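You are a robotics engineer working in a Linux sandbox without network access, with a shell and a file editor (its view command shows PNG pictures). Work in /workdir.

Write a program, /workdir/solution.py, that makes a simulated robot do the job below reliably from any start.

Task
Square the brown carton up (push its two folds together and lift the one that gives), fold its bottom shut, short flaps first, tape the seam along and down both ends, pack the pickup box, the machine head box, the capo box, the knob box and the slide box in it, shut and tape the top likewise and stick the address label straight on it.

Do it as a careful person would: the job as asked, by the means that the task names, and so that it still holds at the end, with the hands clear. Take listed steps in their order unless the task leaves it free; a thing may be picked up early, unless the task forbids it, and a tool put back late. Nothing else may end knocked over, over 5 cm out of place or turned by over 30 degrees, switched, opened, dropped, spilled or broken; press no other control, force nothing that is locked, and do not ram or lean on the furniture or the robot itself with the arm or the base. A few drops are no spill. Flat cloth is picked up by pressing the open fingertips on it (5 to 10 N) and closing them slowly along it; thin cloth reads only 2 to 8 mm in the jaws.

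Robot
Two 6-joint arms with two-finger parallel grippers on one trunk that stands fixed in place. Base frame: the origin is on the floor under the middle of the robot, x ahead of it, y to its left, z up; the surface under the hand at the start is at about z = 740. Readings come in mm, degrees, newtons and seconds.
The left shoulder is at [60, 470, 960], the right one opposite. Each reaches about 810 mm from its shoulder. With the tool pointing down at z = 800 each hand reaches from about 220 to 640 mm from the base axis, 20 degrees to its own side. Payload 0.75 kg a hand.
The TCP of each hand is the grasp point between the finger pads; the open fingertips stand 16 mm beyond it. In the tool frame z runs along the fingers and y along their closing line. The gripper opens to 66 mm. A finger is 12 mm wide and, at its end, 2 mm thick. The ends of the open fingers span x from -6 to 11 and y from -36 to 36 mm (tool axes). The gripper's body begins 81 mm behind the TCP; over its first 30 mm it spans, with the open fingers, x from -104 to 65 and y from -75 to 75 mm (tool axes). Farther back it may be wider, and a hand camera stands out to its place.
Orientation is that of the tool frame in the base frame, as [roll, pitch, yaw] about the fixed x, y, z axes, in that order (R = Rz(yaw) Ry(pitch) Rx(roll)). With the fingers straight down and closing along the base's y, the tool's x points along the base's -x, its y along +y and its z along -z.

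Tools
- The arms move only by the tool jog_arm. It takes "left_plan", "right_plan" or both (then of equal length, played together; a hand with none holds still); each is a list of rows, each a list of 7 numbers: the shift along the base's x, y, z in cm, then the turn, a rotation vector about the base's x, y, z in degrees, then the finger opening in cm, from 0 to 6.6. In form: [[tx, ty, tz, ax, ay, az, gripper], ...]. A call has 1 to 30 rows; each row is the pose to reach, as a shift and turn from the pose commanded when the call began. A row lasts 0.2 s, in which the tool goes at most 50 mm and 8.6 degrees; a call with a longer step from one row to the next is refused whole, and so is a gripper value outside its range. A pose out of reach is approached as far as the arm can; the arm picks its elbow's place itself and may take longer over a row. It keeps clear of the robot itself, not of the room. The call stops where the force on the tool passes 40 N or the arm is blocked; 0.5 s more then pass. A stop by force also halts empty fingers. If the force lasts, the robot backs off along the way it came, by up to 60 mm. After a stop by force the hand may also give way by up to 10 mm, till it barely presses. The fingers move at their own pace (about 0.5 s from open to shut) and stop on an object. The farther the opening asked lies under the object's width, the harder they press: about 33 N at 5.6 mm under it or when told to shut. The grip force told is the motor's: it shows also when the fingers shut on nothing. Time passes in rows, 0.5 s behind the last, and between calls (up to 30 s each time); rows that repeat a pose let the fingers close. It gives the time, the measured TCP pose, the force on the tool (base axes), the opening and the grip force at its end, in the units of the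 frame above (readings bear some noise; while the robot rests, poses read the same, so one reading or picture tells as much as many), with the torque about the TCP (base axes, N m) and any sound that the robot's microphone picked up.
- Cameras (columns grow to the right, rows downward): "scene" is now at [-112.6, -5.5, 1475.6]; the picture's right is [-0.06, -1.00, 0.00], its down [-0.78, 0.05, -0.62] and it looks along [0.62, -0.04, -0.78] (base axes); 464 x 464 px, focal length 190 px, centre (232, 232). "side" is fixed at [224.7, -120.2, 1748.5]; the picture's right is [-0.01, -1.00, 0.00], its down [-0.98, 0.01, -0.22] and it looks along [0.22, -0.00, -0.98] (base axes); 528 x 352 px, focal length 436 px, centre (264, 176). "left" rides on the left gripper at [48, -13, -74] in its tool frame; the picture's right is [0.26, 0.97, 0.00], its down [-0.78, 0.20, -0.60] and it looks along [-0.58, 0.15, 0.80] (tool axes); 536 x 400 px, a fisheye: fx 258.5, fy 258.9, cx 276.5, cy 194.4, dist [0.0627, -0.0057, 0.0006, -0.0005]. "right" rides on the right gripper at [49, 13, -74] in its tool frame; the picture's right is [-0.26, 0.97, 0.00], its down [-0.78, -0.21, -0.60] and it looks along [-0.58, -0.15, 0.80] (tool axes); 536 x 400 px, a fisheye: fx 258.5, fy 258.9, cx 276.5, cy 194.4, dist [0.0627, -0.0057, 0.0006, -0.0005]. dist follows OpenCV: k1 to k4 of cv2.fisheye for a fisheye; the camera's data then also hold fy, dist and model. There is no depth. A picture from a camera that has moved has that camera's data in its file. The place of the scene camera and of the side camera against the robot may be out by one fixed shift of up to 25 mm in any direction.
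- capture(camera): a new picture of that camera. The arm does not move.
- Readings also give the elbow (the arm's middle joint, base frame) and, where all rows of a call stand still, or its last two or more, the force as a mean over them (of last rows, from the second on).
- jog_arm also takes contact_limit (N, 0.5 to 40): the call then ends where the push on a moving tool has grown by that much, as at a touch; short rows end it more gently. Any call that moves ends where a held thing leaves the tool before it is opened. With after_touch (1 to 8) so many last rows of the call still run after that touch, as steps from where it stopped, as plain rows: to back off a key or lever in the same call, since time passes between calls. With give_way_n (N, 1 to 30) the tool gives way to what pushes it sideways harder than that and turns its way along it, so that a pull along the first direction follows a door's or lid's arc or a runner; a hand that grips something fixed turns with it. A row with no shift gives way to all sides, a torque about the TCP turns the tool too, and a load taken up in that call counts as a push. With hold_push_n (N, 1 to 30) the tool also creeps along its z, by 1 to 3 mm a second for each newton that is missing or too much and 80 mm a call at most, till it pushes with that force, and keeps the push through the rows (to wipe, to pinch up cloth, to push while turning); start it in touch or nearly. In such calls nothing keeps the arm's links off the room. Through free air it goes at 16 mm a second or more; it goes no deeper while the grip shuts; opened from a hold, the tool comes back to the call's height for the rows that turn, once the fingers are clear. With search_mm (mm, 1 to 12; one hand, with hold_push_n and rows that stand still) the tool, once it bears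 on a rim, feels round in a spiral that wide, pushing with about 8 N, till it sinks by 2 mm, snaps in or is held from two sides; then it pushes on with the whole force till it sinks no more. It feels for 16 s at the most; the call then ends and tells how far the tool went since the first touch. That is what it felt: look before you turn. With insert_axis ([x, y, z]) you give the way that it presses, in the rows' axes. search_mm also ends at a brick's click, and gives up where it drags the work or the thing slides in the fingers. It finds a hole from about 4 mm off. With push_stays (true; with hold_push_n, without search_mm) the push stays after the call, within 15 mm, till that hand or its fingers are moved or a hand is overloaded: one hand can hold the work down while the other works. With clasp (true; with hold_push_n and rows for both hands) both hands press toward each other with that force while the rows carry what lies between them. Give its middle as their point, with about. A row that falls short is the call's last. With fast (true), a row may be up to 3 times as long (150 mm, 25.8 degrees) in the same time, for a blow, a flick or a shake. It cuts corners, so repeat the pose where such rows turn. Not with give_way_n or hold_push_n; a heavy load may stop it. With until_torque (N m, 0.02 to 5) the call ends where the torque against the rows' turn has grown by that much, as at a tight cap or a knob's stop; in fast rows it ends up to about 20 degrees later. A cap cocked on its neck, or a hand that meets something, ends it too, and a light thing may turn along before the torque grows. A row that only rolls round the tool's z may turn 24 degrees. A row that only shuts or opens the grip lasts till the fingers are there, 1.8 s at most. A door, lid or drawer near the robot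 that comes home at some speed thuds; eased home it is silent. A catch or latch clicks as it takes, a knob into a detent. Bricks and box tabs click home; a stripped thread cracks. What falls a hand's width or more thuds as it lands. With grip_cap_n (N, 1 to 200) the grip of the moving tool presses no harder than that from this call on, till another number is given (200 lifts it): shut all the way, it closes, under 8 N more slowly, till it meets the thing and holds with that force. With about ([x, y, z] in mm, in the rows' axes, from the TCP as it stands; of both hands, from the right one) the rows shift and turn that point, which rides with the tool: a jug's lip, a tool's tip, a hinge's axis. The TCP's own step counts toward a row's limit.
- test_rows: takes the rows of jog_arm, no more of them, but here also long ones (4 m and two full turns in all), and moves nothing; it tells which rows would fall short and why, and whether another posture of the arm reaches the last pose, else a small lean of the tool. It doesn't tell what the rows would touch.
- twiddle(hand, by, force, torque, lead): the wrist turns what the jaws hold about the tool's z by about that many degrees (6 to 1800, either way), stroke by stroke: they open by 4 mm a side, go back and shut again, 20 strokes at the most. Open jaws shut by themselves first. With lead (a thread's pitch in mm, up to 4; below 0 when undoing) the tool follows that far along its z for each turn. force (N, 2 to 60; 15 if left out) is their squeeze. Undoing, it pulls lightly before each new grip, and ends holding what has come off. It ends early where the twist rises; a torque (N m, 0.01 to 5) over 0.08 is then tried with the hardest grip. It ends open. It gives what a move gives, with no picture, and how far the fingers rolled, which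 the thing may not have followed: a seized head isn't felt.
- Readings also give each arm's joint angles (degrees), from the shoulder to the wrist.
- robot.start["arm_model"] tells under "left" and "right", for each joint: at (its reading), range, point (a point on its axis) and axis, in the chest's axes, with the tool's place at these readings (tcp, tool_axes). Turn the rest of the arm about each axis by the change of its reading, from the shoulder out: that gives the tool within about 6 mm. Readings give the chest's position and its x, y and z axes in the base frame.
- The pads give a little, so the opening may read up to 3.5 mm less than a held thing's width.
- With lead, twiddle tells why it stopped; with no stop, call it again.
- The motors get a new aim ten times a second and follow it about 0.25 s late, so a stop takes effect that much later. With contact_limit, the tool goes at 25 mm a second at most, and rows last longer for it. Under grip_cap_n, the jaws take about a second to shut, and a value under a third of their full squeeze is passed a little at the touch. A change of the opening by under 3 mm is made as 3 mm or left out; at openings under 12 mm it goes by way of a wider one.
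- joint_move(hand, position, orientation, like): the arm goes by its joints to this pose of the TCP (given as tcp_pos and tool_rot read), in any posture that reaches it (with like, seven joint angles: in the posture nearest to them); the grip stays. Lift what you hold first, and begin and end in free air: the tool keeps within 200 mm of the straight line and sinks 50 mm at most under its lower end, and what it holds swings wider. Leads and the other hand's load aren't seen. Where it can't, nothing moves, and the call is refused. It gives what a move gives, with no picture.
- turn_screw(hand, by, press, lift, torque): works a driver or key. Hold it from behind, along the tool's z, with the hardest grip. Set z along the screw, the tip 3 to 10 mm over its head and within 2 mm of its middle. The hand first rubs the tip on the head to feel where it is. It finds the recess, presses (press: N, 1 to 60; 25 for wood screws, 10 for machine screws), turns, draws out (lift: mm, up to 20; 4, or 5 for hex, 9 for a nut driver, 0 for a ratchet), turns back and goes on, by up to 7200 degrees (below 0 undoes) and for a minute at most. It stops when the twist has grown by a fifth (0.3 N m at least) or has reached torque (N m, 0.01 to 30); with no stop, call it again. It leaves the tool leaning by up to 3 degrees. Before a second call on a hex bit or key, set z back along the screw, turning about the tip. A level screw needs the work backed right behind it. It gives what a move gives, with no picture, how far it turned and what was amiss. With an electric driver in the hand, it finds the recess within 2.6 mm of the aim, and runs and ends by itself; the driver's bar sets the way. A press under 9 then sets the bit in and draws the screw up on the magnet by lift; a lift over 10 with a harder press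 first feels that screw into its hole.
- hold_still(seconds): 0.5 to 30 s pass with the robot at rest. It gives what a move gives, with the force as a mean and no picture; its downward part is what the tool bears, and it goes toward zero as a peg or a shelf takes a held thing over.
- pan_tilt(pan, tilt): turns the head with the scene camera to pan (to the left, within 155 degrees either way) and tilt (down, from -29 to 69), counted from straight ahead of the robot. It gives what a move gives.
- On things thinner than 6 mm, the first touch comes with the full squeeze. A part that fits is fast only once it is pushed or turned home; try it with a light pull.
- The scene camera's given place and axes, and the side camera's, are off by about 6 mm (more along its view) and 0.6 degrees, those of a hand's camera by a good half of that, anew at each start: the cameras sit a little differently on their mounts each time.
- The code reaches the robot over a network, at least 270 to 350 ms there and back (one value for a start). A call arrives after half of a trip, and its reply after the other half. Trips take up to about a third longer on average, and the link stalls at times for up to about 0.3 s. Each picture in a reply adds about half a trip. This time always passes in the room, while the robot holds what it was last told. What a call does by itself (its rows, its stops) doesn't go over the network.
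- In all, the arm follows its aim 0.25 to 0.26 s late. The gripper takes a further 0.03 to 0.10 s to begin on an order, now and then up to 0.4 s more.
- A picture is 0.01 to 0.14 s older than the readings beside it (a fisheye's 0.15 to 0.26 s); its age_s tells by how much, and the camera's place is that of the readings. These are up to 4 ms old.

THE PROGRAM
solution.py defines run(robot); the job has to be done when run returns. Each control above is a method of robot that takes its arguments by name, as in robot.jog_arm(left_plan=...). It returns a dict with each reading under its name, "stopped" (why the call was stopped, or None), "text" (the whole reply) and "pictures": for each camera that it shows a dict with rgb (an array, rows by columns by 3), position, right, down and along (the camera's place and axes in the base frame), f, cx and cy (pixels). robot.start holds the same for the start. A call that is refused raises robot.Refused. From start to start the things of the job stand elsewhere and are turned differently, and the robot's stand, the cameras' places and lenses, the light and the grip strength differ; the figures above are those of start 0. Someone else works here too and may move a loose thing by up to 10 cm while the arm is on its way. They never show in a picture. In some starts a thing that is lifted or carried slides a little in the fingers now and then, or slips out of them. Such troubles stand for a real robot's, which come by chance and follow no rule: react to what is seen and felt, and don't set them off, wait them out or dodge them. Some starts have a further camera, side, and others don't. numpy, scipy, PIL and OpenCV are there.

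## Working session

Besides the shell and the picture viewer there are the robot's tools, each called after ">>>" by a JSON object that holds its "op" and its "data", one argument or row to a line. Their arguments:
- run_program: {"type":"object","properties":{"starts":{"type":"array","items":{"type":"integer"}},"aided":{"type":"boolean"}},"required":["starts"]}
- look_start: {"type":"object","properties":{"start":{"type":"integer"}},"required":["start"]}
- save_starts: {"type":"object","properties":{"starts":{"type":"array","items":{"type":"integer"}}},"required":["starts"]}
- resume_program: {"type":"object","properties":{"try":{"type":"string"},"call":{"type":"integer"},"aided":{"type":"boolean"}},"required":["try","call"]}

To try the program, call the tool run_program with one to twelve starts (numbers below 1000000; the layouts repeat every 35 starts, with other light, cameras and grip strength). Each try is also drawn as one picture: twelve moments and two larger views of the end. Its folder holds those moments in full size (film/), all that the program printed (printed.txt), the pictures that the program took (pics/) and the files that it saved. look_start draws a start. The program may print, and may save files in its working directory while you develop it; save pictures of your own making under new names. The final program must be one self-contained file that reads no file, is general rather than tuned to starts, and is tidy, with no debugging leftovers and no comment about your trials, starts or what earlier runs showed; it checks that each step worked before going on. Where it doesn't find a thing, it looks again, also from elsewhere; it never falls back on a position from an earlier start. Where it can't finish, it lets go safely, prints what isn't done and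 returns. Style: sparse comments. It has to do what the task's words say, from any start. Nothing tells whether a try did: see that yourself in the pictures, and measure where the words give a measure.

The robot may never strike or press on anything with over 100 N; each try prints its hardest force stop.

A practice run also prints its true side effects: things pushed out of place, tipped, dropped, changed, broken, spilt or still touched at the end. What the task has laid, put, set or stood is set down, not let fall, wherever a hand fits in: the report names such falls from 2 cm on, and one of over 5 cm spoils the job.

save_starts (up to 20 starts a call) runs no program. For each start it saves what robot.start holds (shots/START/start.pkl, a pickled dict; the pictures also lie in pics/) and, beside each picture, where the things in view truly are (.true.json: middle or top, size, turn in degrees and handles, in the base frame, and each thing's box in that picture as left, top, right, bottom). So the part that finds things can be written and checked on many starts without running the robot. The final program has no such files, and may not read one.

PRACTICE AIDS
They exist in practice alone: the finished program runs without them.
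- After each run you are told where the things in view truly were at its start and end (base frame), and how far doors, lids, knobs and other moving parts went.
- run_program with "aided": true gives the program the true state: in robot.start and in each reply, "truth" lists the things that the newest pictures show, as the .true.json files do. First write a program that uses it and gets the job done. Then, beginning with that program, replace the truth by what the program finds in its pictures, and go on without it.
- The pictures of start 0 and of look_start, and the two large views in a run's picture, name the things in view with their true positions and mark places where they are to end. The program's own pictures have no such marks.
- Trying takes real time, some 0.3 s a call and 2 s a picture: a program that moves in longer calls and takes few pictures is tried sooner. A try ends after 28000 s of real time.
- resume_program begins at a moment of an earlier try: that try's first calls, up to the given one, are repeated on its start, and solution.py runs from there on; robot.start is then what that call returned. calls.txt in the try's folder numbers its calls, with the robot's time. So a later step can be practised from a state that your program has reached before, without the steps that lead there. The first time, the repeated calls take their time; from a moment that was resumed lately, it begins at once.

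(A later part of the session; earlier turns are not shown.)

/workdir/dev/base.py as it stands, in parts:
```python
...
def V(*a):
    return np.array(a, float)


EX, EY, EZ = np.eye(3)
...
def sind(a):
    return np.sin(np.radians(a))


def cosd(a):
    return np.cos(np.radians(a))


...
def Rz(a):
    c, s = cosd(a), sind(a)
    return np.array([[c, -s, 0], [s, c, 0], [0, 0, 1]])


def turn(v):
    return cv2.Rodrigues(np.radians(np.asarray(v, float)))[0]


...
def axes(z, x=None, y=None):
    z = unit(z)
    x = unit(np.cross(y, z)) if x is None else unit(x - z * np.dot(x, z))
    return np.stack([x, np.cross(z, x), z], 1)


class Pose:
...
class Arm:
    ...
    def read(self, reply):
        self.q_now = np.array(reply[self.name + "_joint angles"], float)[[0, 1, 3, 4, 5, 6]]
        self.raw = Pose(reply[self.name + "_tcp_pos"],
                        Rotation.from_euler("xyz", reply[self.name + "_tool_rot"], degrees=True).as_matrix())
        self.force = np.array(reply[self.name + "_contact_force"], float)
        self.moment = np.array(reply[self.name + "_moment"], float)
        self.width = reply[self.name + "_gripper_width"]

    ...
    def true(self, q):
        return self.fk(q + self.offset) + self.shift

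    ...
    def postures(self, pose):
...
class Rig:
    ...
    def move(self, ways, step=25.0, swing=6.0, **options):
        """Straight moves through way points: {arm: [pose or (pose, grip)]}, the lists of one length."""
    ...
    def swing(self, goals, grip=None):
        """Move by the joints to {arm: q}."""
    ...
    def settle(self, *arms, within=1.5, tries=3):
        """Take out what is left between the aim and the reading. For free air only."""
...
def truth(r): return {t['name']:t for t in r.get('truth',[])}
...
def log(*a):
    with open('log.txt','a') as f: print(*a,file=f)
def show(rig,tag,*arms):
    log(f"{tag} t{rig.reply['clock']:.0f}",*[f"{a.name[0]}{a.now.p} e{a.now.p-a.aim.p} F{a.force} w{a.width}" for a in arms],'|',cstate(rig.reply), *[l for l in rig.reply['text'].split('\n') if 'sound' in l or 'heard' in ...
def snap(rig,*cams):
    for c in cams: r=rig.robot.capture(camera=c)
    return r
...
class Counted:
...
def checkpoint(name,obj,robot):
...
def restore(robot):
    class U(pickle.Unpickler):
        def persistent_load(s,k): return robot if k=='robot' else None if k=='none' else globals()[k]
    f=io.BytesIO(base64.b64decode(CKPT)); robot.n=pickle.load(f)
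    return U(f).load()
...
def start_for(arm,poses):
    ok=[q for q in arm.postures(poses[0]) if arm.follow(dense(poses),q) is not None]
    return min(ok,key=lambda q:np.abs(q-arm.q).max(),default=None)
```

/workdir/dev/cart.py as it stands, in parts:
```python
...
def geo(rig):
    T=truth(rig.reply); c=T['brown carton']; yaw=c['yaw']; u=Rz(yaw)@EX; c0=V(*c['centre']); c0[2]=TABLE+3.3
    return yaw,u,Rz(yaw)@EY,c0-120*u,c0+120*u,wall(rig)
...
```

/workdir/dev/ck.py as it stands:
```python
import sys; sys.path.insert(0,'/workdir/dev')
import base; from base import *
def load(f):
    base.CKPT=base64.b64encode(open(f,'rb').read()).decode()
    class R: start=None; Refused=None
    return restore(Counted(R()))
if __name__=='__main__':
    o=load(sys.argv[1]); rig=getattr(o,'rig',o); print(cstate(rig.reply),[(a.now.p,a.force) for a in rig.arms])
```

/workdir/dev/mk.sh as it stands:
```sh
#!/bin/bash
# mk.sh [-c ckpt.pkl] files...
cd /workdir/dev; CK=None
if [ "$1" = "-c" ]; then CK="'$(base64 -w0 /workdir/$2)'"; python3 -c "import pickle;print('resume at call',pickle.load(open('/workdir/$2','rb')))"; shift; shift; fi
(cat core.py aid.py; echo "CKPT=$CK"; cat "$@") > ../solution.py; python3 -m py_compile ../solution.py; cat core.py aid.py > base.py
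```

View /workdir/start0/pics/000_side.png

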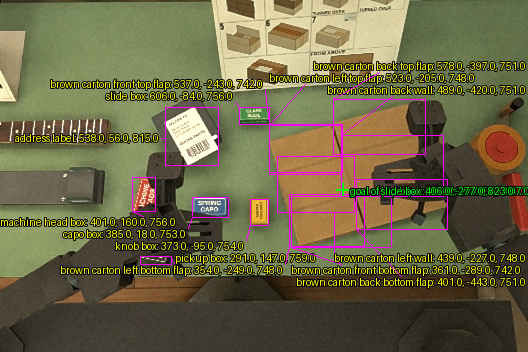

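View /workdir/start0/pics/000_scene.png

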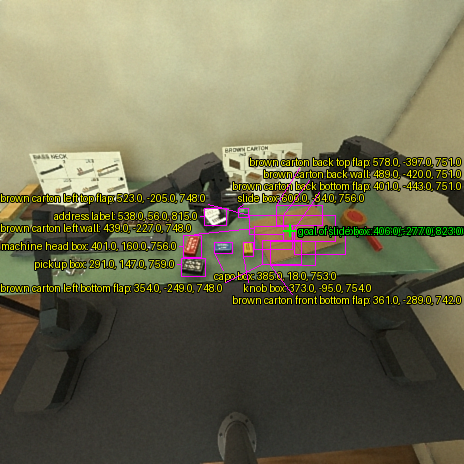

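```bash
cd /workdir; ls v pics | head -60; python3 - <<'E'
import json
seen={}
for c in ('side','scene','left','right'):
    for t in json.load(open(f'shots/20/pics/000_{c}.true.json'))['things']: seen[t['name']]=t
for n,t in seen.items(): print({k:v for k,v in t.items() if k!='box'})
j=json.load(open('shots/20/pics/000_side.true.json')); print([k for k in j]); print({k:v for k,v in j.items() if k!='things'})
E
```

```text
pics:

v:
a.png
all0.png
all1.png
s0_left.png
s0_right.png
s0_scene.png
s0_side.png
{'name': 'brown carton', 'centre': [449.0, -114.0, 742.0], 'size': [240.0, 101.0, 4.0], 'yaw': -72.0, 'tilt': 0, 'foot_top_z': [740.0, 743.0]}
{'name': 'pickup box', 'centre': [465.0, 287.0, 759.0], 'size': [88.0, 52.0, 38.0], 'yaw': 102.0, 'tilt': 0, 'foot_top_z': [740.0, 778.0]}
{'name': 'brown carton inside', 'top': [407.0, -128.0, 823.0], 'size': [228.0, 148.0], 'yaw': -72.0}
{'name': 'machine head box', 'centre': [428.0, 164.0, 756.0], 'size': [96.0, 52.0, 32.0], 'yaw': 68.0, 'tilt': 0, 'foot_top_z': [740.0, 772.0]}
{'name': 'capo box', 'centre': [327.0, 122.0, 753.0], 'size': [78.0, 42.0, 26.0], 'yaw': 124.0, 'tilt': 0, 'foot_top_z': [740.0, 766.0]}
{'name': 'knob box', 'centre': [588.0, 58.0, 754.0], 'size': [56.0, 40.0, 28.0], 'yaw': -26.0, 'tilt': 0, 'foot_top_z': [740.0, 768.0]}
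{'name': 'slide box', 'centre': [621.0, -58.0, 756.0], 'size': [72.0, 32.0, 32.0], 'yaw': -55.0, 'tilt': 0, 'foot_top_z': [740.0, 772.0]}
{'name': 'address label', 'centre': [580.0, 274.0, 815.0], 'size': [76.0, 114.0, 0.0], 'yaw': -99.0, 'tilt': 0, 'foot_top_z': [814.0, 816.0]}
{'name': 'brown carton left bottom flap', 'centre': [353.0, -104.0, 748.0], 'handles': [[331.0, -138.0, 749.0]], 'moves': 'turns', 'axis': [0.31, -0.95, 0.03], 'pivot': [392.0, -91.0, 748.0], 'now': 0.0, 'shut_open': [90.0, 0.0]}
{'name': 'brown carton front bottom flap', 'centre': [362.0, -143.0, 742.0], 'handles': [[319.0, -116.0, 742.0]], 'moves': 'turns', 'axis': [-0.31, 0.95, 0.0], 'pivot': [401.0, -130.0, 742.0], 'now': 0.0, 'shut_open': [90.0, 0.0]}
{'name': 'brown carton left wall', 'centre': [436.0, -76.0, 748.0], 'moves': 'turns', 'axis': [-0.95, -0.31, 0.0], 'pivot': [462.0, -152.0, 749.0], 'now': 2.0, 'shut_open': [90.0, 0.0]}
{'name': 'brown carton back bottom flap', 'centre': [413.0, -295.0, 751.0], 'handles': [[394.0, -342.0, 751.0]], 'moves': 'turns', 'axis': [0.31, -0.95, 0.0], 'pivot': [451.0, -282.0, 751.0], 'now': 0.0, 'shut_open': [90.0, 0.0]}
{'name': 'brown carton back wall', 'centre': [499.0, -266.0, 751.0], 'moves': 'turns', 'axis': [-0.95, -0.31, 0.0], 'pivot': [537.0, -380.0, 749.0], 'now': 178.0, 'shut_open': [90.0, 0.0]}
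{'name': 'brown carton left top flap', 'centre': [519.0, -49.0, 748.0], 'handles': [[550.0, -39.0, 748.0]], 'moves': 'turns', 'axis': [-0.31, 0.95, -0.03], 'pivot': [481.0, -62.0, 748.0], 'now': 0.0, 'shut_open': [90.0, 0.0]}
{'name': 'brown carton front top flap', 'centre': [536.0, -86.0, 742.0], 'handles': [[566.0, -76.0, 742.0]], 'moves': 'turns', 'axis': [0.31, -0.95, 0.0], 'pivot': [497.0, -98.0, 742.0], 'now': 0.0, 'shut_open': [90.0, 0.0]}
{'name': 'brown carton back top flap', 'centre': [586.0, -237.0, 751.0], 'handles': [[617.0, -227.0, 751.0]], 'moves': 'turns', 'axis': [-0.31, 0.95, 0.0], 'pivot': [547.0, -250.0, 751.0], 'now': 0.0, 'shut_open': [90.0, 0.0]}
['time_s', 'things']
{'time_s': 0.0}
```

```bash
cd /workdir; for d in runs/003* runs/004* runs/005* runs/006*; do echo $d $(ls $d/pics/*.png | wc -l); done; cat dev/mont.py; grep -n -i "leaf" dev/e[1-5].py | head
```

```text
runs/003_start0 8
runs/004_start0 13
runs/005_start5 6
runs/006_start20 4
import sys
from PIL import Image, ImageDraw
# mont.py out scale cols files...
out,sc,cols=sys.argv[1],float(sys.argv[2]),int(sys.argv[3]); ims=[]
for f in sys.argv[4:]:
    crop=None; rot=0
    if '@' in f:
        f,c=f.split('@'); c=[int(x) for x in c.split(',')]
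        if len(c) in (1,5): rot=c[-1]
        if len(c)>=4: crop=c[:4]
    im=Image.open(f).convert('RGB')
    if crop: im=im.crop(crop)
    if rot: im=im.rotate(rot,expand=True)
    im=im.resize((int(im.width*sc),int(im.height*sc)),Image.LANCZOS); ImageDraw.Draw(im).text((2,2),f.split('/')[-1],fill='red'); ims.append(im)
w=max(i.width for i in ims); h=max(i.height for i in ims)
W=Image.new('RGB',(w*min(cols,len(ims)),h*((len(ims)+cols-1)//cols)))
for j,im in enumerate(ims): W.paste(im,((j%cols)*w,(j//cols)*h))
W.save(out)
```

```bash
cd /workdir; ls runs/003_start0/pics/*.png runs/004_start0/pics/*.png; python3 dev/mont.py v/a.png 0.5 4 runs/003_start0/pics/*.png runs/004_start0/pics/00[1-9]*.png
```

```text
runs/003_start0/pics/000_left.png
runs/003_start0/pics/000_right.png
runs/003_start0/pics/000_scene.png
runs/003_start0/pics/000_side.png
runs/003_start0/pics/002_right.png
runs/003_start0/pics/003_left.png
runs/003_start0/pics/006_right.png
runs/003_start0/pics/007_left.png
runs/004_start0/pics/000_left.png
runs/004_start0/pics/000_right.png
runs/004_start0/pics/000_scene.png
runs/004_start0/pics/000_side.png
runs/004_start0/pics/003_right.png
runs/004_start0/pics/006_right.png
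runs/004_start0/pics/008_right.png
runs/004_start0/pics/011_right.png
runs/004_start0/pics/013_right.png
runs/004_start0/pics/016_right.png
runs/004_start0/pics/018_right.png
runs/004_start0/pics/022_right.png
runs/004_start0/pics/025_right.png
```

View /workdir/v/a.png

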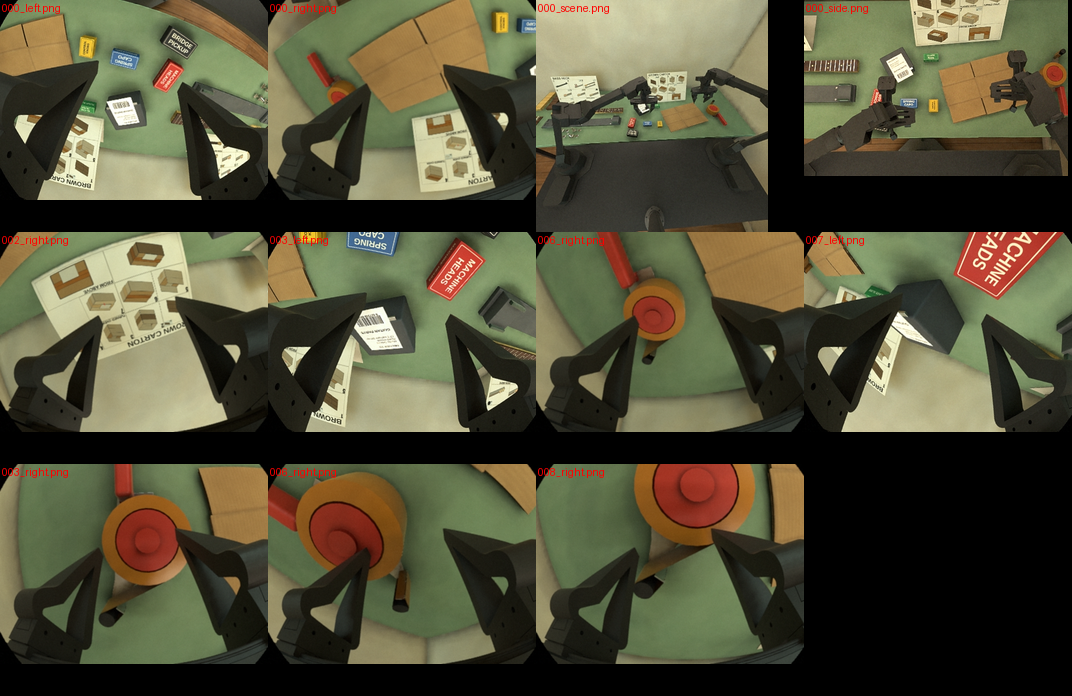

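```bash
cd /workdir; python3 - <<'E'
from PIL import Image
a=Image.open('runs/003_start0/pics/002_right.png').crop((50,0,400,270)).rotate(197,expand=False,resample=Image.BICUBIC).resize((1050,810),Image.LANCZOS); a.save('v/a.png')
E
python3 dev/mont.py v/b.png 1 2 runs/004_start0/pics/011_right.png runs/004_start0/pics/013_right.png runs/004_start0/pics/016_right.png runs/004_start0/pics/018_right.png runs/004_start0/pics/022_right.png runs/004_start0/pics/025_right.png
```

```text
(no output)
```

View /workdir/v/a.png

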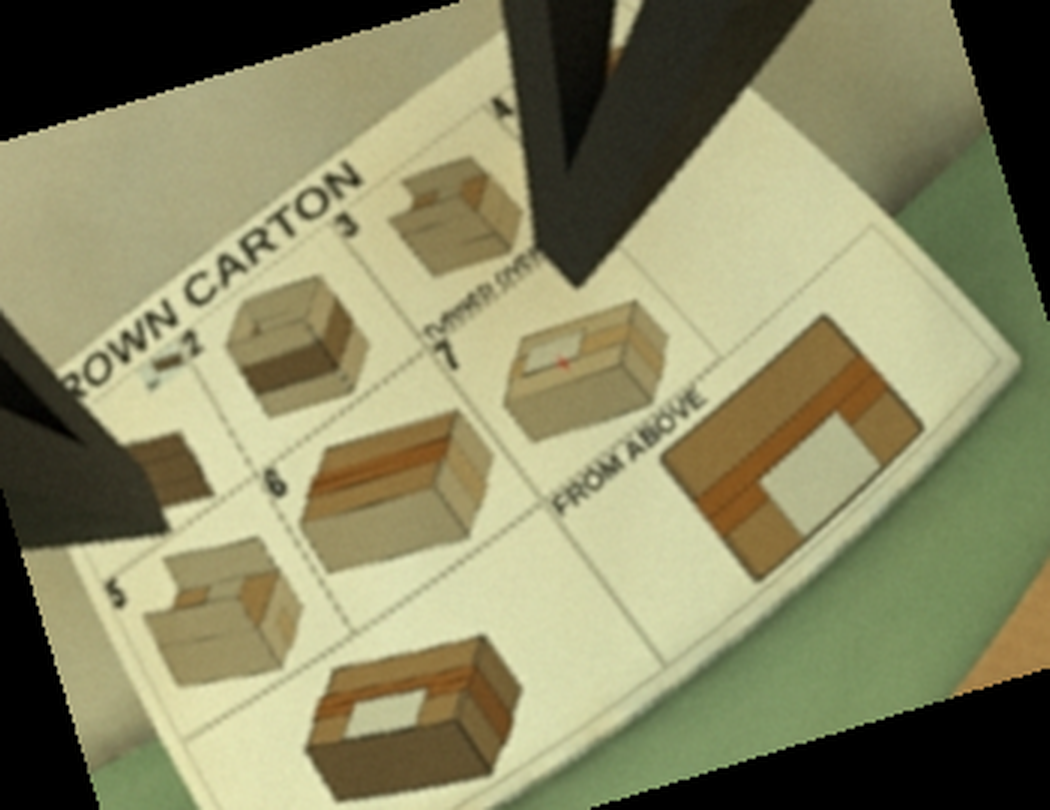

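View /workdir/v/b.png

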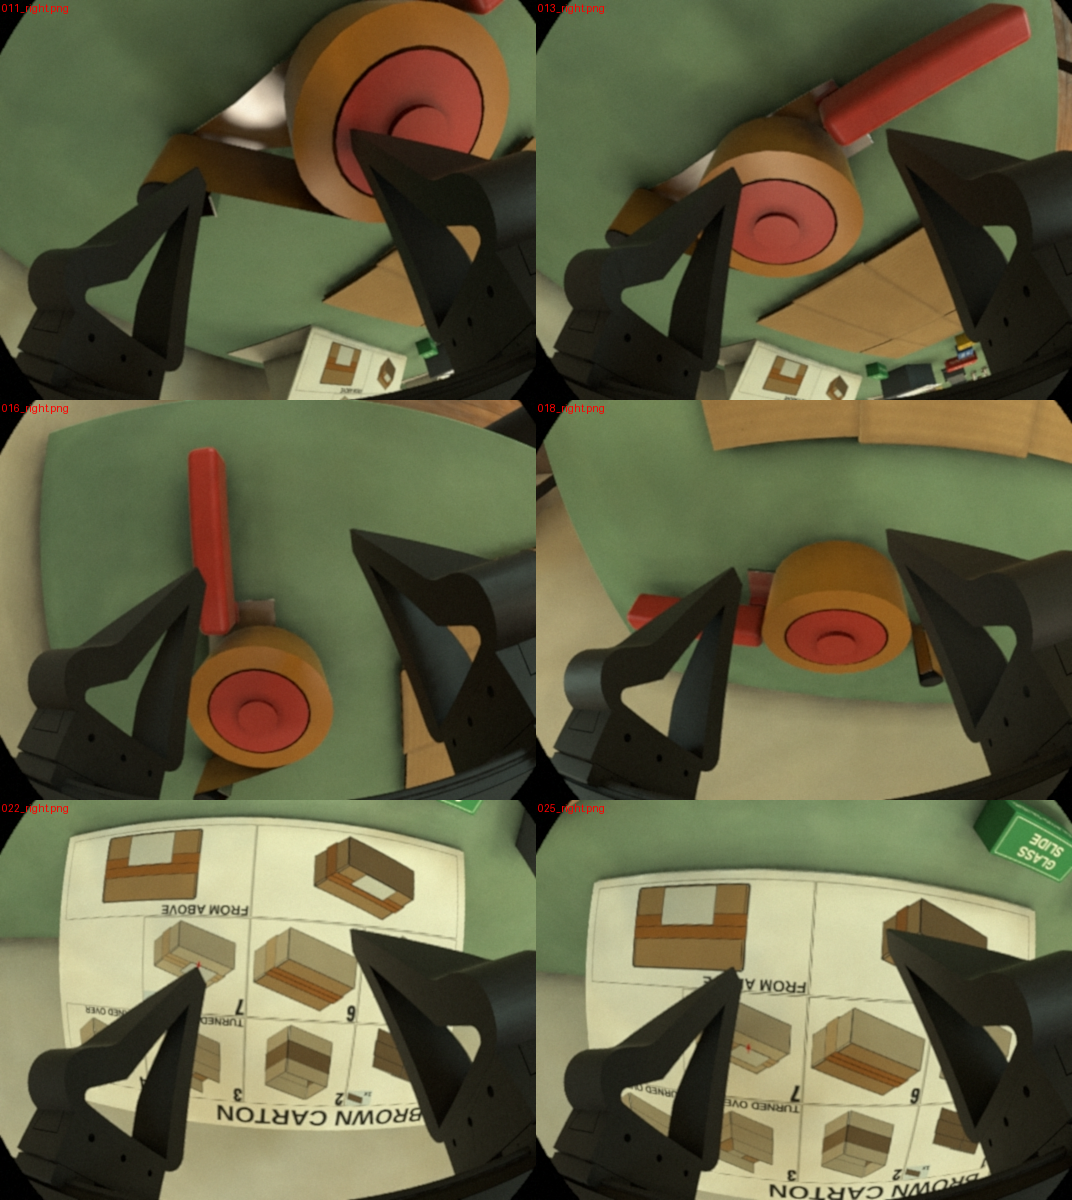

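```bash
cd /workdir; for d in runs/014* runs/015* runs/016* runs/017* runs/018* runs/019* runs/020*; do echo $d; grep -v STOP $d/log.txt | grep -E "c \[" | cut -c1-200 | head -14; done; cat dev/e10.py | head -40
```

```text
runs/014_start20
at c [-53.1  18.1  50.7] h [ 12.9   1.1 -15.8] tilt 0 F [-3.2  1.   1.9] M [-3.  2.  3.] w 55.0 e [-0.5  0.3  1. ] [ 0.2 -0.2 -0.2]
shut c [-50.   40.1  47.2] h [ 13.9  12.7 -17.5] tilt 0 F [-2.2  0.   1. ] M [ 6.  6. 10.] w 22.2 e [0.8 1.  0.6] [-0.  -0.4 -0.2]
lift c [-47.   39.7  47.7] h [ 16.3  13.2 -17.4] tilt 2 F [-0.2 -0.6 -6.1] M [-4. 21.  3.] w 22.1 e [-4.6 -0.3 -7.2] [-0.3  1.  -0.2]
wait c [-46.8  39.8  48.9] h [ 16.4  13.3 -17.8] tilt 2 F [ 2.1 -1.  -5.9] M [-9. 29.  1.] w 22.1 e [-3.3 -0.4 -5.3] [-0.4  0.9 -0.3]
lift2 c [-37.2  33.9  51. ] h [ 23.2   9.9 -18.3] tilt 5 F [ 1.1  0.1 -7.3] M [-14.  29.  -6.] w 22.0 e [-2.4  0.8 -8.1] [-0.1  1.   0. ]
phi-70 c [-17.4  19.7  42.3] h [ 41.5  -2.1 -28.3] tilt 95 F [-3.5 -5.5 -3. ] M [37. 14.  9.] w 22.1 e [ 1.8 -1.  -3.7] [ 1.7 -0.5  0.1]
phi-45 c [-19.1  15.7  45.7] h [ 39.2  -6.7 -25.1] tilt 95 F [ 2.1  4.6 -5.5] M [23.  9. -4.] w 22.1 e [ 0.8 -2.3 -5.2] [ 1.2 -0.4 -0.4]
phi-25 c [-23.9  14.3  47.5] h [ 37.   -8.4 -22.5] tilt 95 F [ 4.2  3.1 -3.4] M [14. 15. -6.] w 22.0 e [ 1.1 -1.8 -6.4] [ 1.  -0.3 -1.1]
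phi-45 c [-19.9  15.1  45.5] h [ 39.4  -6.7 -26.1] tilt 96 F [-2.5 -3.9 -4.3] M [35. 17.  5.] w 22.0 e [ 1.5 -2.4 -3.2] [ 1.8 -0.7 -0.6]
runs/015_start20
runs/016_start20
shut c [-50.4  16.4  48.6] h [ 15.5  -1.1 -18.3] tilt 0 F [-3.2  0.4  4.5] M [10. 29.  8.] w 21.7 e [2.8 1.  1.2] [-0.  -0.4  0.1]
lift c [-37.9  15.3  62.4] h [  6.2  -0.6 -19.2] tilt 18 F [ 0.6 -1.6 -6.5] M [-4. 30.  8.] w 21.7 e [-2.1 -0.3 -5.5] [-0.4  0.9 -0.3]
lift2 c [-37.7  15.9  62.4] h [  6.3  -0.1 -19.6] tilt 18 F [ 1.   0.8 -7.3] M [-22.  32.  -4.] w 21.7 e [-1.8 -0.8 -5.9] [-0.6  1.2 -0.3]
over c [-37.6  17.2  62.4] h [  6.4   0.1 -20.3] tilt 103 F [ 2.1  0.1 12.4] M [120. 180. -26.] w 21.7 e [1.3 1.3 1.2] [ 0.  -0.4  0.2]
h5 c [-38.   17.1  62.3] h [  6.6  -0.3 -20.1] tilt 103 F [ 1.2 -0.5 16.8] M [141. 226.   4.] w 21.7 e [ 0.2 -0.2  0.8] [ 0.1 -0.1 -0.1]
h0 c [-37.8  17.3  62.4] h [  6.7  -0.2 -20. ] tilt 103 F [ 1.4 -0.3 15.5] M [138. 218.  -4.] w 21.7 e [ 0.  -0.2 -0.3] [ 0.  0. -0.]
h-5 c [-37.8  17.2  62.5] h [  6.7  -0.3 -19.9] tilt 103 F [ 1.9  0.4 15.4] M [132. 214. -10.] w 21.7 e [-0.  -0.1 -0.4] [-0.1  0.1  0. ]
h-10 c [-37.7  17.1  62.8] h [  7.1   0.2 -20.1] tilt 103 F [ 1.9 -0.7 14.2] M [133. 208. -18.] w 21.7 e [ 0.1 -0.1  0.4] [ 0.1 -0.  -0.1]
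s210 c [-37.8  16.8  62.8] h [  6.5   0.5 -20.5] tilt 103 F [ 0.7 -7.2 16.3] M [153. 235.  44.] w 21.7 e [ 0.1 -0.5  0.1] [ 0.  -0.  -0.1]
s190 c [-37.5  17.4  62.6] h [  6.2   0.4 -20.4] tilt 103 F [ 1.3 -5.6 14.8] M [148. 225.  47.] w 21.7 e [ 0.1 -0.3  0.2] [ 0.  -0.  -0.1]
s160 c [-37.7  17.1  62.7] h [  6.6  -0.5 -20.5] tilt 103 F [ 1.  -6.9 15.2] M [144. 216.  43.] w 21.7 e [0.2 0.  0.3] [ 0.1  0.  -0. ]
s130 c [-37.4  16.2  62.6] h [  6.2  -0.7 -20.4] tilt 103 F [ 1.8 -7.3 15.4] M [143. 220.  47.] w 21.7 e [ 0.1 -0.1 -0. ] [-0.   0.1 -0. ]
up c [-37.9  16.7  62.8] h [  6.2  -0.1 -20.2] tilt 100 F [-3.8 -4.  -3.1] M [36. 16. 14.] w 21.7 e [ 0.3 -0.   0.5] [0.2 0.  0. ]
back c [-37.4  16.1  62.6] h [  6.5  -0.6 -20.4] tilt 100 F [-1.9 -4.5 -4.8] M [36. 18. 12.] w 21.7 e [ 0.2 -0.1  0.1] [ 0.1  0.1 -0.1]
runs/017_start20
shut c [-15.2  16.2  56.2] h [ 39.5   0.4 -20.1] tilt 6 F [-10.6   1.8  26.3] M [ 10. 251.   3.] w 21.7 e [10.  -2.8 18.4] [ 0.4 -2.5 -0.6]
lift c [-14.3  16.5  56.3] h [ 40.6  -0.  -19.5] tilt 2 F [ 3.1 -0.9 -7.6] M [-8. 22.  2.] w 21.7 e [-2.4 -2.  -6.9] [-0.3  1.3 -0.5]
lift2 c [-13.9  16.8  56.2] h [ 40.2   0.5 -19.8] tilt 3 F [ 0.6 -2.1 -6.4] M [-6. 25.  4.] w 21.7 e [-2.4 -3.7 -6. ] [-0.6  0.9 -1. ]
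over c [-13.9  17.5  57. ] h [ 40.4   0.6 -19.8] tilt 88 F [-3.4 -3.8 -5.4] M [24.  9.  4.] w 21.7 e [ 0.7 -0.6 -0.9] [ 0.2 -0.2 -0.3]
h5 c [-13.7  16.7  57.4] h [ 40.4   0.3 -19.7] tilt 87 F [ 1.   0.6 -1.8] M [ 21.  21. -12.] w 21.7 e [ 1.6 -1.  -0.5] [-0.2 -0.2 -0.4]
h0 c [-13.3  17.1  56.5] h [ 41.    0.6 -19.2] tilt 87 F [ 0.   1.  -1.9] M [ 19.  22. -13.] w 21.7 e [ 1.8 -1.   0.4] [-0.2 -0.2 -0.4]
h-5 c [-13.7  17.3  56.5] h [ 40.7  -0.2 -20. ] tilt 87 F [ 1.1  0.8 -1.7] M [13. 23. -9.] w 21.7 e [ 1.9 -0.8  0.4] [-0.3 -0.2 -0.1]
h-10 c [-13.8  16.9  57. ] h [ 40.6   0.7 -18.9] tilt 88 F [-0.7  0.6  0.1] M [-2. 11. -9.] w 21.7 e [ 2.3 -0.9  3.8] [-0.4 -0.6  0.2]
s210 c [-13.2  16.9  56.9] h [ 40.6   0.1 -19.5] tilt 88 F [-3.7 -3.6 -1.9] M [ 3. -6.  8.] w 21.7 e [ 4.1 -2.4  4.4] [-0.2 -0.9 -0.1]
s190 c [-13.7  16.9  57.2] h [ 40.9   0.8 -19.7] tilt 88 F [-2.1 -4.4 -0.5] M [-10. -10.   6.] w 21.7 e [ 4.2 -3.   4.7] [-0.3 -1.1  0. ]
s160 c [-13.3  16.9  56.8] h [ 40.6  -0.2 -19.5] tilt 88 F [-2.6 -3.6 -1.2] M [-14. -10.   3.] w 21.7 e [ 4.7 -3.   6.5] [ 0.1 -0.9 -0.1]
s130 c [-13.5  16.7  56.8] h [ 40.2   0.5 -19. ] tilt 88 F [-3.  -5.  -0.6] M [-15. -16.   7.] w 21.7 e [ 4.9 -2.7  7.6] [ 0.  -1.1  0. ]
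up c [-13.7  16.3  57.4] h [ 39.9   0.3 -19.3] tilt 87 F [ 0.9  0.3 -7.6] M [29.  5.  7.] w 21.7 e [ 2.2 -2.3  0.9] [ 0.1 -0.2 -0.4]
back c [-13.8  16.7  57.5] h [ 41.3   0.3 -19.2] tilt 87 F [ 0.8  1.  -6.7] M [24.  9.  7.] w 21.7 e [-0.2 -4.1 -4.3] [-0.5  0.3 -0.7]
runs/018_start20
h5 c [-13.7  16.6  57.6] h [ 40.4   0.2 -18.9] tilt 91 F [ 5.   3.4 -6. ] M [19. 26. -9.] w 21.7 e [ 2.3 -1.7  1.2] [ 0.2 -0.4 -0.4]
h-5 c [-13.5  17.4  57.1] h [ 40.9   0.5 -20.1] tilt 91 F [ 0.1  0.5 -0.2] M [-4. 19. -9.] w 21.7 e [ 2.9 -0.2  3. ] [-0.1 -0.7 -0.1]
h-15 c [-13.5  16.6  57. ] h [ 40.9   0.1 -19.9] tilt 91 F [-0.2  1.4  6.7] M [-43.   4. -11.] w 21.7 e [ 5.  -0.1 11.4] [-0.7 -1.6  1. ]
h-25 c [-13.5  18.4  54.8] h [ 41.4  -1.6 -19.9] tilt 91 F [-0.5  1.8 11.8] M [-69. -17.  -6.] w 22.0 e [ 8.   1.6 16.2] [-1.3 -2.3  2. ]
s210 c [-12.1  21.2  54.6] h [ 41.7  -3.8 -20.5] tilt 92 F [-1.6 -3.2  5.7] M [-81. -29.  10.] w 22.6 e [ 8.4 -3.4 12. ] [-1.6 -1.9  1.2]
s190 c [-12.   22.4  53.8] h [ 40.8  -4.6 -20.8] tilt 93 F [-0.6 -4.6  6.3] M [-81. -34.   9.] w 22.7 e [ 7.7 -3.7 11.7] [-1.6 -2.   1.3]
s160 c [-11.3  22.6  53.6] h [ 40.8  -4.5 -21.4] tilt 94 F [-2.7 -5.1  6.1] M [-76. -33.   6.] w 22.7 e [ 7.9 -3.2 12.3] [-1.6 -1.7  0.9]
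up c [-12.7  17.9  57.3] h [ 39.4  -0.8 -19.6] tilt 92 F [ 0.7 -1.1 -6.7] M [24. 10.  4.] w 21.7 e [ 1.8 -1.5  1.8] [ 0.2 -0.4 -0.5]
runs/019_start20
over c [-13.3  17.5  56.5] h [ 40.9   1.  -19.1] tilt 90 F [ 0.5  0.6 -2.8] M [-16.   1.  -7.] w 21.7 e [-1.  -1.2 -1.5] [-0.2 -0.1  1.3]
h20 c [-13.3  18.1  56.2] h [ 41.    0.7 -19.2] tilt 90 F [-0.1 -0.1 -2. ] M [-10.   7.  15.] w 21.7 e [-0.4 -1.1 -1.8] [-0.2 -0.5  1. ]
h5 c [-13.3  18.3  56.2] h [ 40.9   0.8 -19.2] tilt 90 F [ 0.4 -0.5 -1.8] M [-15.   9.  14.] w 21.7 e [-0.4 -2.  -1.7] [-0.2 -0.5  1. ]
h-5 c [-13.2  17.6  56.4] h [ 41.5   0.8 -20.1] tilt 90 F [-0.1 -0.8  1. ] M [19. 18. 12.] w 21.7 e [ 0.5 -1.9  0.7] [ 0.3 -0.4  0.6]
h-15 c [-13.2  16.9  56.5] h [ 41.4   1.  -19.4] tilt 90 F [-0.1 -0.6  3.1] M [73. 24. 13.] w 21.7 e [ 2.5 -1.2  5.8] [ 1.3 -0.1 -0.4]
s0 c [-13.2  16.5  57. ] h [ 41.    1.9 -19.5] tilt 90 F [ 4.2 -1.8  0.1] M [49. 26. 12.] w 21.9 e [ 1.8 -0.7  5.8] [ 1.  -0.4 -0.1]
s5 c [-13.2  16.2  56.9] h [ 41.5   1.8 -19.5] tilt 91 F [ 4.7 -1.2  1.3] M [49. 32. 12.] w 21.9 e [ 2.9 -0.5  7.7] [ 0.9 -0.8 -0.1]
s20 c [-13.8  15.8  57.3] h [ 40.6   1.9 -19.4] tilt 91 F [3.9 0.  1.8] M [45. 10.  1.] w 21.9 e [ 3.2 -1.5  9.9] [ 0.9 -1.2 -0.6]
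s50 c [-13.2  15.4  57. ] h [ 41.    1.5 -19.9] tilt 91 F [ 4.7 -0.5  2.7] M [38. 26.  6.] w 21.9 e [ 2.9 -2.5 11.1] [ 0.9 -1.6 -0.4]
s80 c [-13.4  15.7  57.4] h [ 41.2   1.7 -19.2] tilt 91 F [ 1.7 -0.3  3.2] M [41. 36.  7.] w 21.9 e [ 2.3 -1.  11.7] [ 1.  -1.3 -0.2]
up c [-13.6  16.1  57.7] h [ 40.8   1.4 -18.9] tilt 89 F [ 1.   0.  -7.1] M [ 3.  5. -3.] w 21.8 e [ 0.6 -2.4 -1.3] [-0.4  0.2  0.1]
runs/020_start20
press c [-14.8  16.7  57.5] h [ 40.6   0.6 -18.9] tilt 91 F [ 2.1  0.5 15.7] M [-14.  33.   8.] w 21.7 e [ 3.   8.8 19.2] [ 2.2 -1.2 -0.5]
drawn c [-14.   16.4  57.4] h [ 40.8   1.2 -18.8] tilt 90 F [4.5 2.9 7.2] M [  8. -11.   7.] w 21.7 e [ 5.7  6.4 19.4] [ 2.  -2.6  0.1]
up c [-14.3  17.   57.3] h [ 40.6   1.3 -18.1] tilt 89 F [ 0.   1.  -6.7] M [-1.  6. -7.] w 21.7 e [1.1 3.6 0.4] [-0.4 -0.4  0.3]
press c [-13.9  17.3  55.8] h [ 42.2  -0.1 -19.4] tilt 91 F [-0.4  1.2 12.7] M [-39. -12. -10.] w 21.7 e [ 2.6  4.  12.6] [-0.  -2.1  1.5]
drawn c [-12.3  21.3  54.4] h [ 42.1  -3.6 -19.9] tilt 92 F [-1.  -5.3  7.2] M [-77. -23.   7.] w 22.6 e [ 3.9  2.7 11.1] [-0.4 -1.7  1.3]
up c [-13.4  18.   56.8] h [ 41.3   0.2 -18.9] tilt 90 F [ 0.5 -0.3 -6.8] M [24. 10.  7.] w 21.7 e [-3.   2.8  1.5] [ 1.  -0.1 -0.3]
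press c [-14.4  17.4  55.8] h [ 41.8  -0.4 -19.2] tilt 91 F [-0.6  1.1 12.4] M [-43.  -2. -13.] w 21.7 e [ 3.8  1.5 17.9] [ 0.3 -2.3  1.2]
drawn c [-13.5  17.5  56.4] h [ 41.8   0.  -18.6] tilt 91 F [3.2 4.1 4.6] M [-15.  -4.  -6.] w 21.7 e [ 1.1  3.3 16.1] [ 0.6 -2.1  1. ]
up c [-14.1  17.4  56.3] h [ 42.2  -0.7 -18.5] tilt 89 F [ 1.1  0.7 -7.5] M [21.  6.  8.] w 21.7 e [-2.1  0.1  0.8] [ 0.8  0.2 -0.4]
u=Rz(-72)@EX; c=V(449,-114,752.5)
def run(robot):
    robot=Counted(robot); rig=Rig(robot); L,R=rig.arms; cal20(rig)
    hold=Pose(V(-60,-18.4,0),pointing(0,58))
    at=lambda s,h,phi: gun_at(c+u*s+EZ*h,-EZ,-u,phi)@hold
    av=[R.balls(R.ik(at(s,h,-30),R.q)) for s in (130,180,230) for h in (0,70)]
    goto(rig,{R:Pose(V(480,-500,950),pointing(7,30)),L:view(L,c+u*170+EZ*10,V(0.1,-0.9,-0.3),270,780,av)})
    g=truth(snap(rig,'right')).get('red tape gun') or dict(centre=[584,-495,769],yaw=7)
    G=Pose(g['centre'],Rz(g['yaw']))
    T=G@hold
    goto(rig,{R:T+EZ*60},55); rig.settle(R)
    rig.move({R:T},step=10)
    rig.fingers(R,0); gstate(rig,'shut')
    R.load=0.5
    rig.move({R:T+EZ*80},step=8); gstate(rig,'lift')
    rig.move({R:T+EZ*200}); gstate(rig,'lift2')
    goto(rig,{R:at(230,80,-30)}); rig.move({R:at(230,25,-30)}); rig.settle(R); gstate(rig,'over')
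    snap(rig,'left')
    checkpoint('a',rig,robot)
    for h in (5,0,-5,-10):
        rig.move({R:at(230,h,-30)},step=4); gstate(rig,f'h{h}')
    snap(rig,'left')
    for s in (210,190,160,130):
        rig.move({R:at(s,-10,-30)},step=5); gstate(rig,f's{s}'); log(cstate(rig.reply)[:30],sounds(rig))
    snap(rig,'left')
    checkpoint('b',rig,robot)
    rig.move({R:at(125,30,-30)},step=5); gstate(rig,'up'); log(cstate(rig.reply)[:30],sounds(rig)); snap(rig,'left')
    rig.move({R:at(160,70,-30)},step=5); gstate(rig,'back'); log(cstate(rig.reply)[:30],sounds(rig)); snap(rig,'left')
    rig.move({R:at(210,70,-30)},step=5); gstate(rig,'back'); log(cstate(rig.reply)[:30],sounds(rig)); snap(rig,'left')
```

```bash
cd /workdir; sed -n '/^CKPT=/,$p' solution.py | cut -c1-220 | tail -n +2; python3 dev/ck.py runs/024_start20/ck_c.pkl | cut -c1-250; ls runs/024_start20 runs/024_start20/pics
```

```text
def wall(rig):
    T=truth(rig.reply)
    for n in ('left','right'):
        if f'brown carton {n} wall' in T: return T[f'brown carton {n} wall']['now']
    return 180-T['brown carton back wall']['now']
def geo(rig):
    T=truth(rig.reply); c=T['brown carton']; yaw=c['yaw']; u=Rz(yaw)@EX; c0=V(*c['centre']); c0[2]=TABLE+3.3
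    return yaw,u,Rz(yaw)@EY,c0-120*u,c0+120*u,wall(rig)
def shift_box(rig,A,name,to,yaw_to):
    t=truth(snap(rig,'side'))[name]; c=V(*t['centre'])
    head=heading(c-A.shoulder); yaw=head+wrap(t['yaw']-head,180)
    T=Pose(c+EZ*4,pointing(yaw,10))
    goto(rig,{A:T+EZ*120},66); rig.move({A:T+EZ*40}); rig.settle(A); rig.move({A:T},step=10); rig.fingers(A,0)
    U=Pose(V(*to,c[2]+5),pointing(yaw_to,10))
    rig.move({A:[T+EZ*90,U+EZ*90,U+EZ*10]}); rig.move({A:U},step=5); rig.fingers(A,66); rig.move({A:U+EZ*120})
def run(robot):
    robot=Counted(robot); rig=restore(robot); L,R=rig.arms
    rig.move({R:R.aim+(-EZ*9+Rz(-70)@EX*5)},step=4); snap(rig,'side','left'); show(rig,'firm',R)
    yaw,u,v,A,B,th0=geo(rig)
    H=A-52*v+EZ*75
    RF=pointing(yaw+55,68,0)
    def fl(a,r=55,off=7): return tip(H+r*(-v*cosd(a)+u*sind(a))+off*(-u*cosd(a)-v*sind(a)),RF)
    pre=fl(-25)+(-u*30+EZ*120)
    q=start_for(L,[pre,fl(-25),fl(0),fl(45),fl(90),fl(135)]); log(q)
    rig.swing({L:q}); rig.move({L:[fl(-25)+(-u*20),fl(-15)]}); snap(rig,'left')
    now=-15
    for top in (45,90,115,135):
        rig.move({L:[fl(a) for a in np.linspace(now,top,8)]},step=8); show(rig,f'flap{top}',L,R)
        if top>=90: snap(rig,'left'); checkpoint(f'f{top}',rig,robot)
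        now=max(top-85,-10)
        rig.move({L:[fl(a) for a in np.linspace(top,now,8)]},step=8); show(rig,f'  back{now}')
    snap(rig,'left','side')
    checkpoint('c',rig,robot)
    rig.move({R:R.aim+(u*12+EZ*6)},step=4); show(rig,'ease',R)
    rig.move({R:R.aim+(u*20+EZ*10)},step=4); show(rig,'ease',R)
    rig.move({R:R.aim+(u*40+EZ*20)},step=4); show(rig,'off',R); snap(rig,'left')
C[461, -71, 742] yaw-75 tilt0 bbf=-1 btf=0 bw=89.8 fbf=0.3 lbf=51.7 lw=90.2 rbf=-0.7 rtf=-0 rw=90.2  [(array([321.4, -26.7, 824.3]), array([ 1.1, -4.6, -4.3])), (array([ 496.3, -184.9,  902.2]), array([ 0.1, -1.5, 17.7]))]
runs/024_start20:
calls.txt
ck_c.pkl
ck_f115.pkl
ck_f135.pkl
ck_f90.pkl
film
film.png
log.txt
pics
printed.txt
solution.py

runs/024_start20/pics:
108_side.json
108_side.png
110_side.json
110_side.png
111_left.json
111_left.png
115_left.json
115_left.png
120_left.json
120_left.png
123_left.json
123_left.png
127_left.json
127_left.png
129_left.json
129_left.png
130_side.json
130_side.png
136_left.json
136_left.png
```

```bash
cd /workdir/dev; cat > clasp.py <<'E'
def clasp_tool(side,a,w,half,e=25,off=0):
    """tool pose relative to the middle point: hand on the side -a*side... returns (p offset,R)"""
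    z=a*side*cosd(e)+w*sind(e); Rm=axes(z,x=w)
    return Pose(-a*side*(half+17+off),Rm)
def clasp_turn(rig,c,a,half,by,c2,top,yaw_by=0,e=25,squeeze=15,pics=()):
    """a: unit axis from the left hand to the right hand"""
    L,R=rig.arms; w=turn(-a*by/2)@-EZ
    rel=lambda arm,off: clasp_tool(arm.side,a,w,half,e,off)
    frames=[Pose(c+EZ*3),Pose(V(c[0],c[1],c[2]+0.6*(top-c[2])),turn(a*by*0.1))]+[Pose(V(*(c+(c2-c)*t)[:2],top),Rz(yaw_by*t)@turn(a*by*t)) for t in (0.25,0.5,0.75)]+[Pose(V(c2[0],c2[1],top),Rz(yaw_by)@turn(a*by)),Pose(c2+EZ*10,Rz(yaw_by)@turn(a*by))]
    end=Pose(c2-EZ*2,Rz(yaw_by)@turn(a*by))
    q={}
    for arm in rig.arms:
        pre=rel(arm,30)+c
        q[arm]=start_for(arm,[pre+EZ*130,pre]+[f@rel(arm,-squeeze) for f in frames]+[end@rel(arm,30),end@rel(arm,30)+EZ*80]); log(arm.name,q[arm])
    rig.swing(q,66)
    rig.move({arm:rel(arm,20)+c for arm in rig.arms}); rig.settle(L,R)
    rig.move({arm:rel(arm,-squeeze)+c for arm in rig.arms},step=6); show(rig,'squeezed',L,R); snap(rig,*pics) if pics else 0
    rig.move({arm:[f@rel(arm,-squeeze) for f in frames[:4]] for arm in rig.arms},step=10,swing=4); show(rig,'half',L,R); snap(rig,*pics) if pics else 0
    rig.move({arm:[f@rel(arm,-squeeze) for f in frames[4:]] for arm in rig.arms},step=10,swing=4); show(rig,'turned',L,R)
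    rig.move({arm:end@rel(arm,-squeeze) for arm in rig.arms},step=4); show(rig,'down',L,R)
    rig.move({arm:end@rel(arm,30) for arm in rig.arms},step=8); show(rig,'free',L,R); snap(rig,*pics) if pics else 0
    rig.move({arm:arm.aim+EZ*80 for arm in rig.arms})
E
cat > e13.py <<'E'
def run(robot):
    robot=Counted(robot); rig=restore(robot); L,R=rig.arms
    yaw,u,v,A,B,th0=geo(rig)
    rig.move({R:R.aim+(u*12+EZ*6)},step=4)
    rig.move({R:R.aim+(u*60+EZ*30)},step=6); show(rig,'off',R)
    rig.move({L:L.aim+(-u*40+EZ*120),R:R.aim+EZ*60}); snap(rig,'side')
    yaw,u,v,A,B,th=geo(rig)
    c=(A+B)/2+EZ*80+u*80*cosd(th)
    clasp_turn(rig,c+EZ*10,u,122,-90,V(400,-100,740+132)+v*10,740+175,pics=('scene',))
    snap(rig,'side'); show(rig,'end')
    for t in truth(rig.reply).values():
        if 'carton' in t['name']: log({k:x for k,x in t.items() if k!='box'})
    checkpoint('d',rig,robot)
E
./mk.sh -c runs/024_start20/ck_c.pkl cart.py clasp.py e13.py; python3 dry.py 20; cut -c1-200 /tmp/dry/log.txt | head -8
```

```text
resume at call 98
off t210 r[ 508.3 -256.7  919.8] e[-0.1 -0.   0.2] F[ 0.1 -1.5 17.7] w45.0 | C[461, -71, 742] yaw-75 tilt0 bbf=-1 btf=0 bw=89.8 fbf=0.3 lbf=51.7 lw=90.2 rbf=-0.7 rtf=-0 rw=90.2 
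left [ 39.9  12.8 123.1 -29.9 -31.3 -24.4]
right NoneTraceback (most recent call last):
  File "/workdir/dev/dry.py", line 47, in <module>
    m=Mock(); M['run'](m); print('dry ok, clock',round(m.last['clock']))
              ~~~~~~~~^^^
  File "/workdir/solution.py", line 492, in run
    clasp_turn(rig,c+EZ*10,u,122,-90,V(400,-100,740+132)+v*10,740+175,pics=('scene',))
    ~~~~~~~~~~^^^^^^^^^^^^^^^^^^^^^^^^^^^^^^^^^^^^^^^^^^^^^^^^^^^^^^^^^^^^^^^^^^^^^^^^
  File "/workdir/solution.py", line 476, in clasp_turn
    rig.swing(q,66)
    ~~~~~~~~~^^^^^^
  File "/workdir/solution.py", line 297, in swing
    probe = [arm.fk(arm.q + (q - arm.q) * t) for t in np.linspace(0, 1, 13)]
                             ~~^~~~~~~
TypeError: unsupported operand type(s) for -: 'NoneType' and 'float'
```

```bash
cd /workdir/dev; cat > /tmp/t.py <<'E'
import sys,pickle; sys.path.insert(0,'/workdir/dev')
exec(open('/workdir/dev/base.py').read()); exec(open('/workdir/dev/clasp.py').read())
st=pickle.load(open('/workdir/shots/20/start.pkl','rb')); L,R=Arm('left',st),Arm('right',st)
u=Rz(-75)@EX; w=turn(u*45)@-EZ
for t,c in ((0,V(461,-71,830)),(0.25,V(445,-78,915)),(0.5,V(430,-85,915)),(0.75,V(415,-92,915)),(1,V(400,-100,915)),(1,V(400,-100,872))):
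    for A in (L,R):
        P=Pose(c,turn(-u*90*t))@clasp_tool(A.side,u,w,122)
        print(t,A.name,A.postures(P))
E
python3 /tmp/t.py
```

```text
0 left [array([ 43.5,  37.7, 116.9, 162.9,  48.1, 139.8]), array([ 43.5,  37.7, 116.9, -17.1, -48.1, -40.2])]
0 right [array([  9.9,  44.9,  98.6,  89.8,  68.3, 170.8]), array([  9.9,  44.9,  98.6, -90.2, -68.3,  -9.2])]
0.25 left [array([ 42.4,  21.8, 116.4, -43.4, -30.9,   5.3])]
0.25 right [array([   9.7,   32.2,   96.9,   74.5,   72.2, -150.2]), array([   9.7,   32.2,   96.9, -105.5,  -72.2,   29.8])]
0.5 left [array([  40.6,   22.3,  113.5,  115.3,   34.5, -136. ]), array([ 40.6,  22.3, 113.5, -64.7, -34.5,  44. ])]
0.5 right [array([   9.5,   33.9,   92.2,   66.5,   79.7, -125.1]), array([   9.5,   33.9,   92.2, -113.5,  -79.7,   54.9])]
0.75 left [array([  38.9,   24.8,  110.8,  105.3,   43.6, -108.3]), array([ 38.9,  24.8, 110.8, -74.7, -43.6,  71.7])]
0.75 right [array([   9.3,   37.1,   87.5,   62.4,   89.1, -103. ]), array([   9.3,   37.1,   87.5, -117.6,  -89.1,   77. ])]
1 left [array([ 37.9,  28.5, 108.7, 104. ,  54. , -88.6]), array([ 37.9,  28.5, 108.7, -76. , -54. ,  91.4])]
1 right [array([  9. ,  40.9,  84.3,  61.6,  98.5, -83.3]), array([   9. ,   40.9,   84.3, -118.4,  -98.5,   96.7])]
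1 left [array([ 37.9,  34.8, 108.6, 108.2,  55.7, -95.7]), array([ 37.9,  34.8, 108.6, -71.8, -55.7,  84.3])]
1 right [array([  9. ,  46.1,  84.1,  61.1,  96.1, -87.7]), array([   9. ,   46.1,   84.1, -118.9,  -96.1,   92.3])]
```

```bash
cd /workdir/dev; sed -i 's/V(400,-100,740+132)+v\*10,740+175,/V(430,-90,740+132)+v*10,740+175,yaw_by=-12,/' e13.py; ./mk.sh -c runs/024_start20/ck_c.pkl cart.py clasp.py e13.py; python3 dry.py 20 2>&1 | tail -3; cut -c1-200 /tmp/dry/log.txt | head -4
```

```text
resume at call 98
dry ok, clock 259
off t210 r[ 508.3 -256.7  919.8] e[-0.1 -0.   0.2] F[ 0.1 -1.5 17.7] w45.0 | C[461, -71, 742] yaw-75 tilt0 bbf=-1 btf=0 bw=89.8 fbf=0.3 lbf=51.7 lw=90.2 rbf=-0.7 rtf=-0 rw=90.2 
left [ 39.9  12.8 123.1 -29.9 -31.3 -24.4]
right [  4.6  26.8  99.5 -95.9 -74.5   6.1]
squeezed t236 l[428.8  49.1 833.2] e[-0.   0.  -0.1] F[ 1.1 -4.6 -4.3] w66.0 r[ 492.9 -190.5  833.3] e[-0.1 -0.  -0. ] F[ 0.1 -1.5 17.7] w66.0 | C[461, -71, 742] yaw-75 tilt0 bbf=-1 btf=0 bw=89.8 fbf=
```

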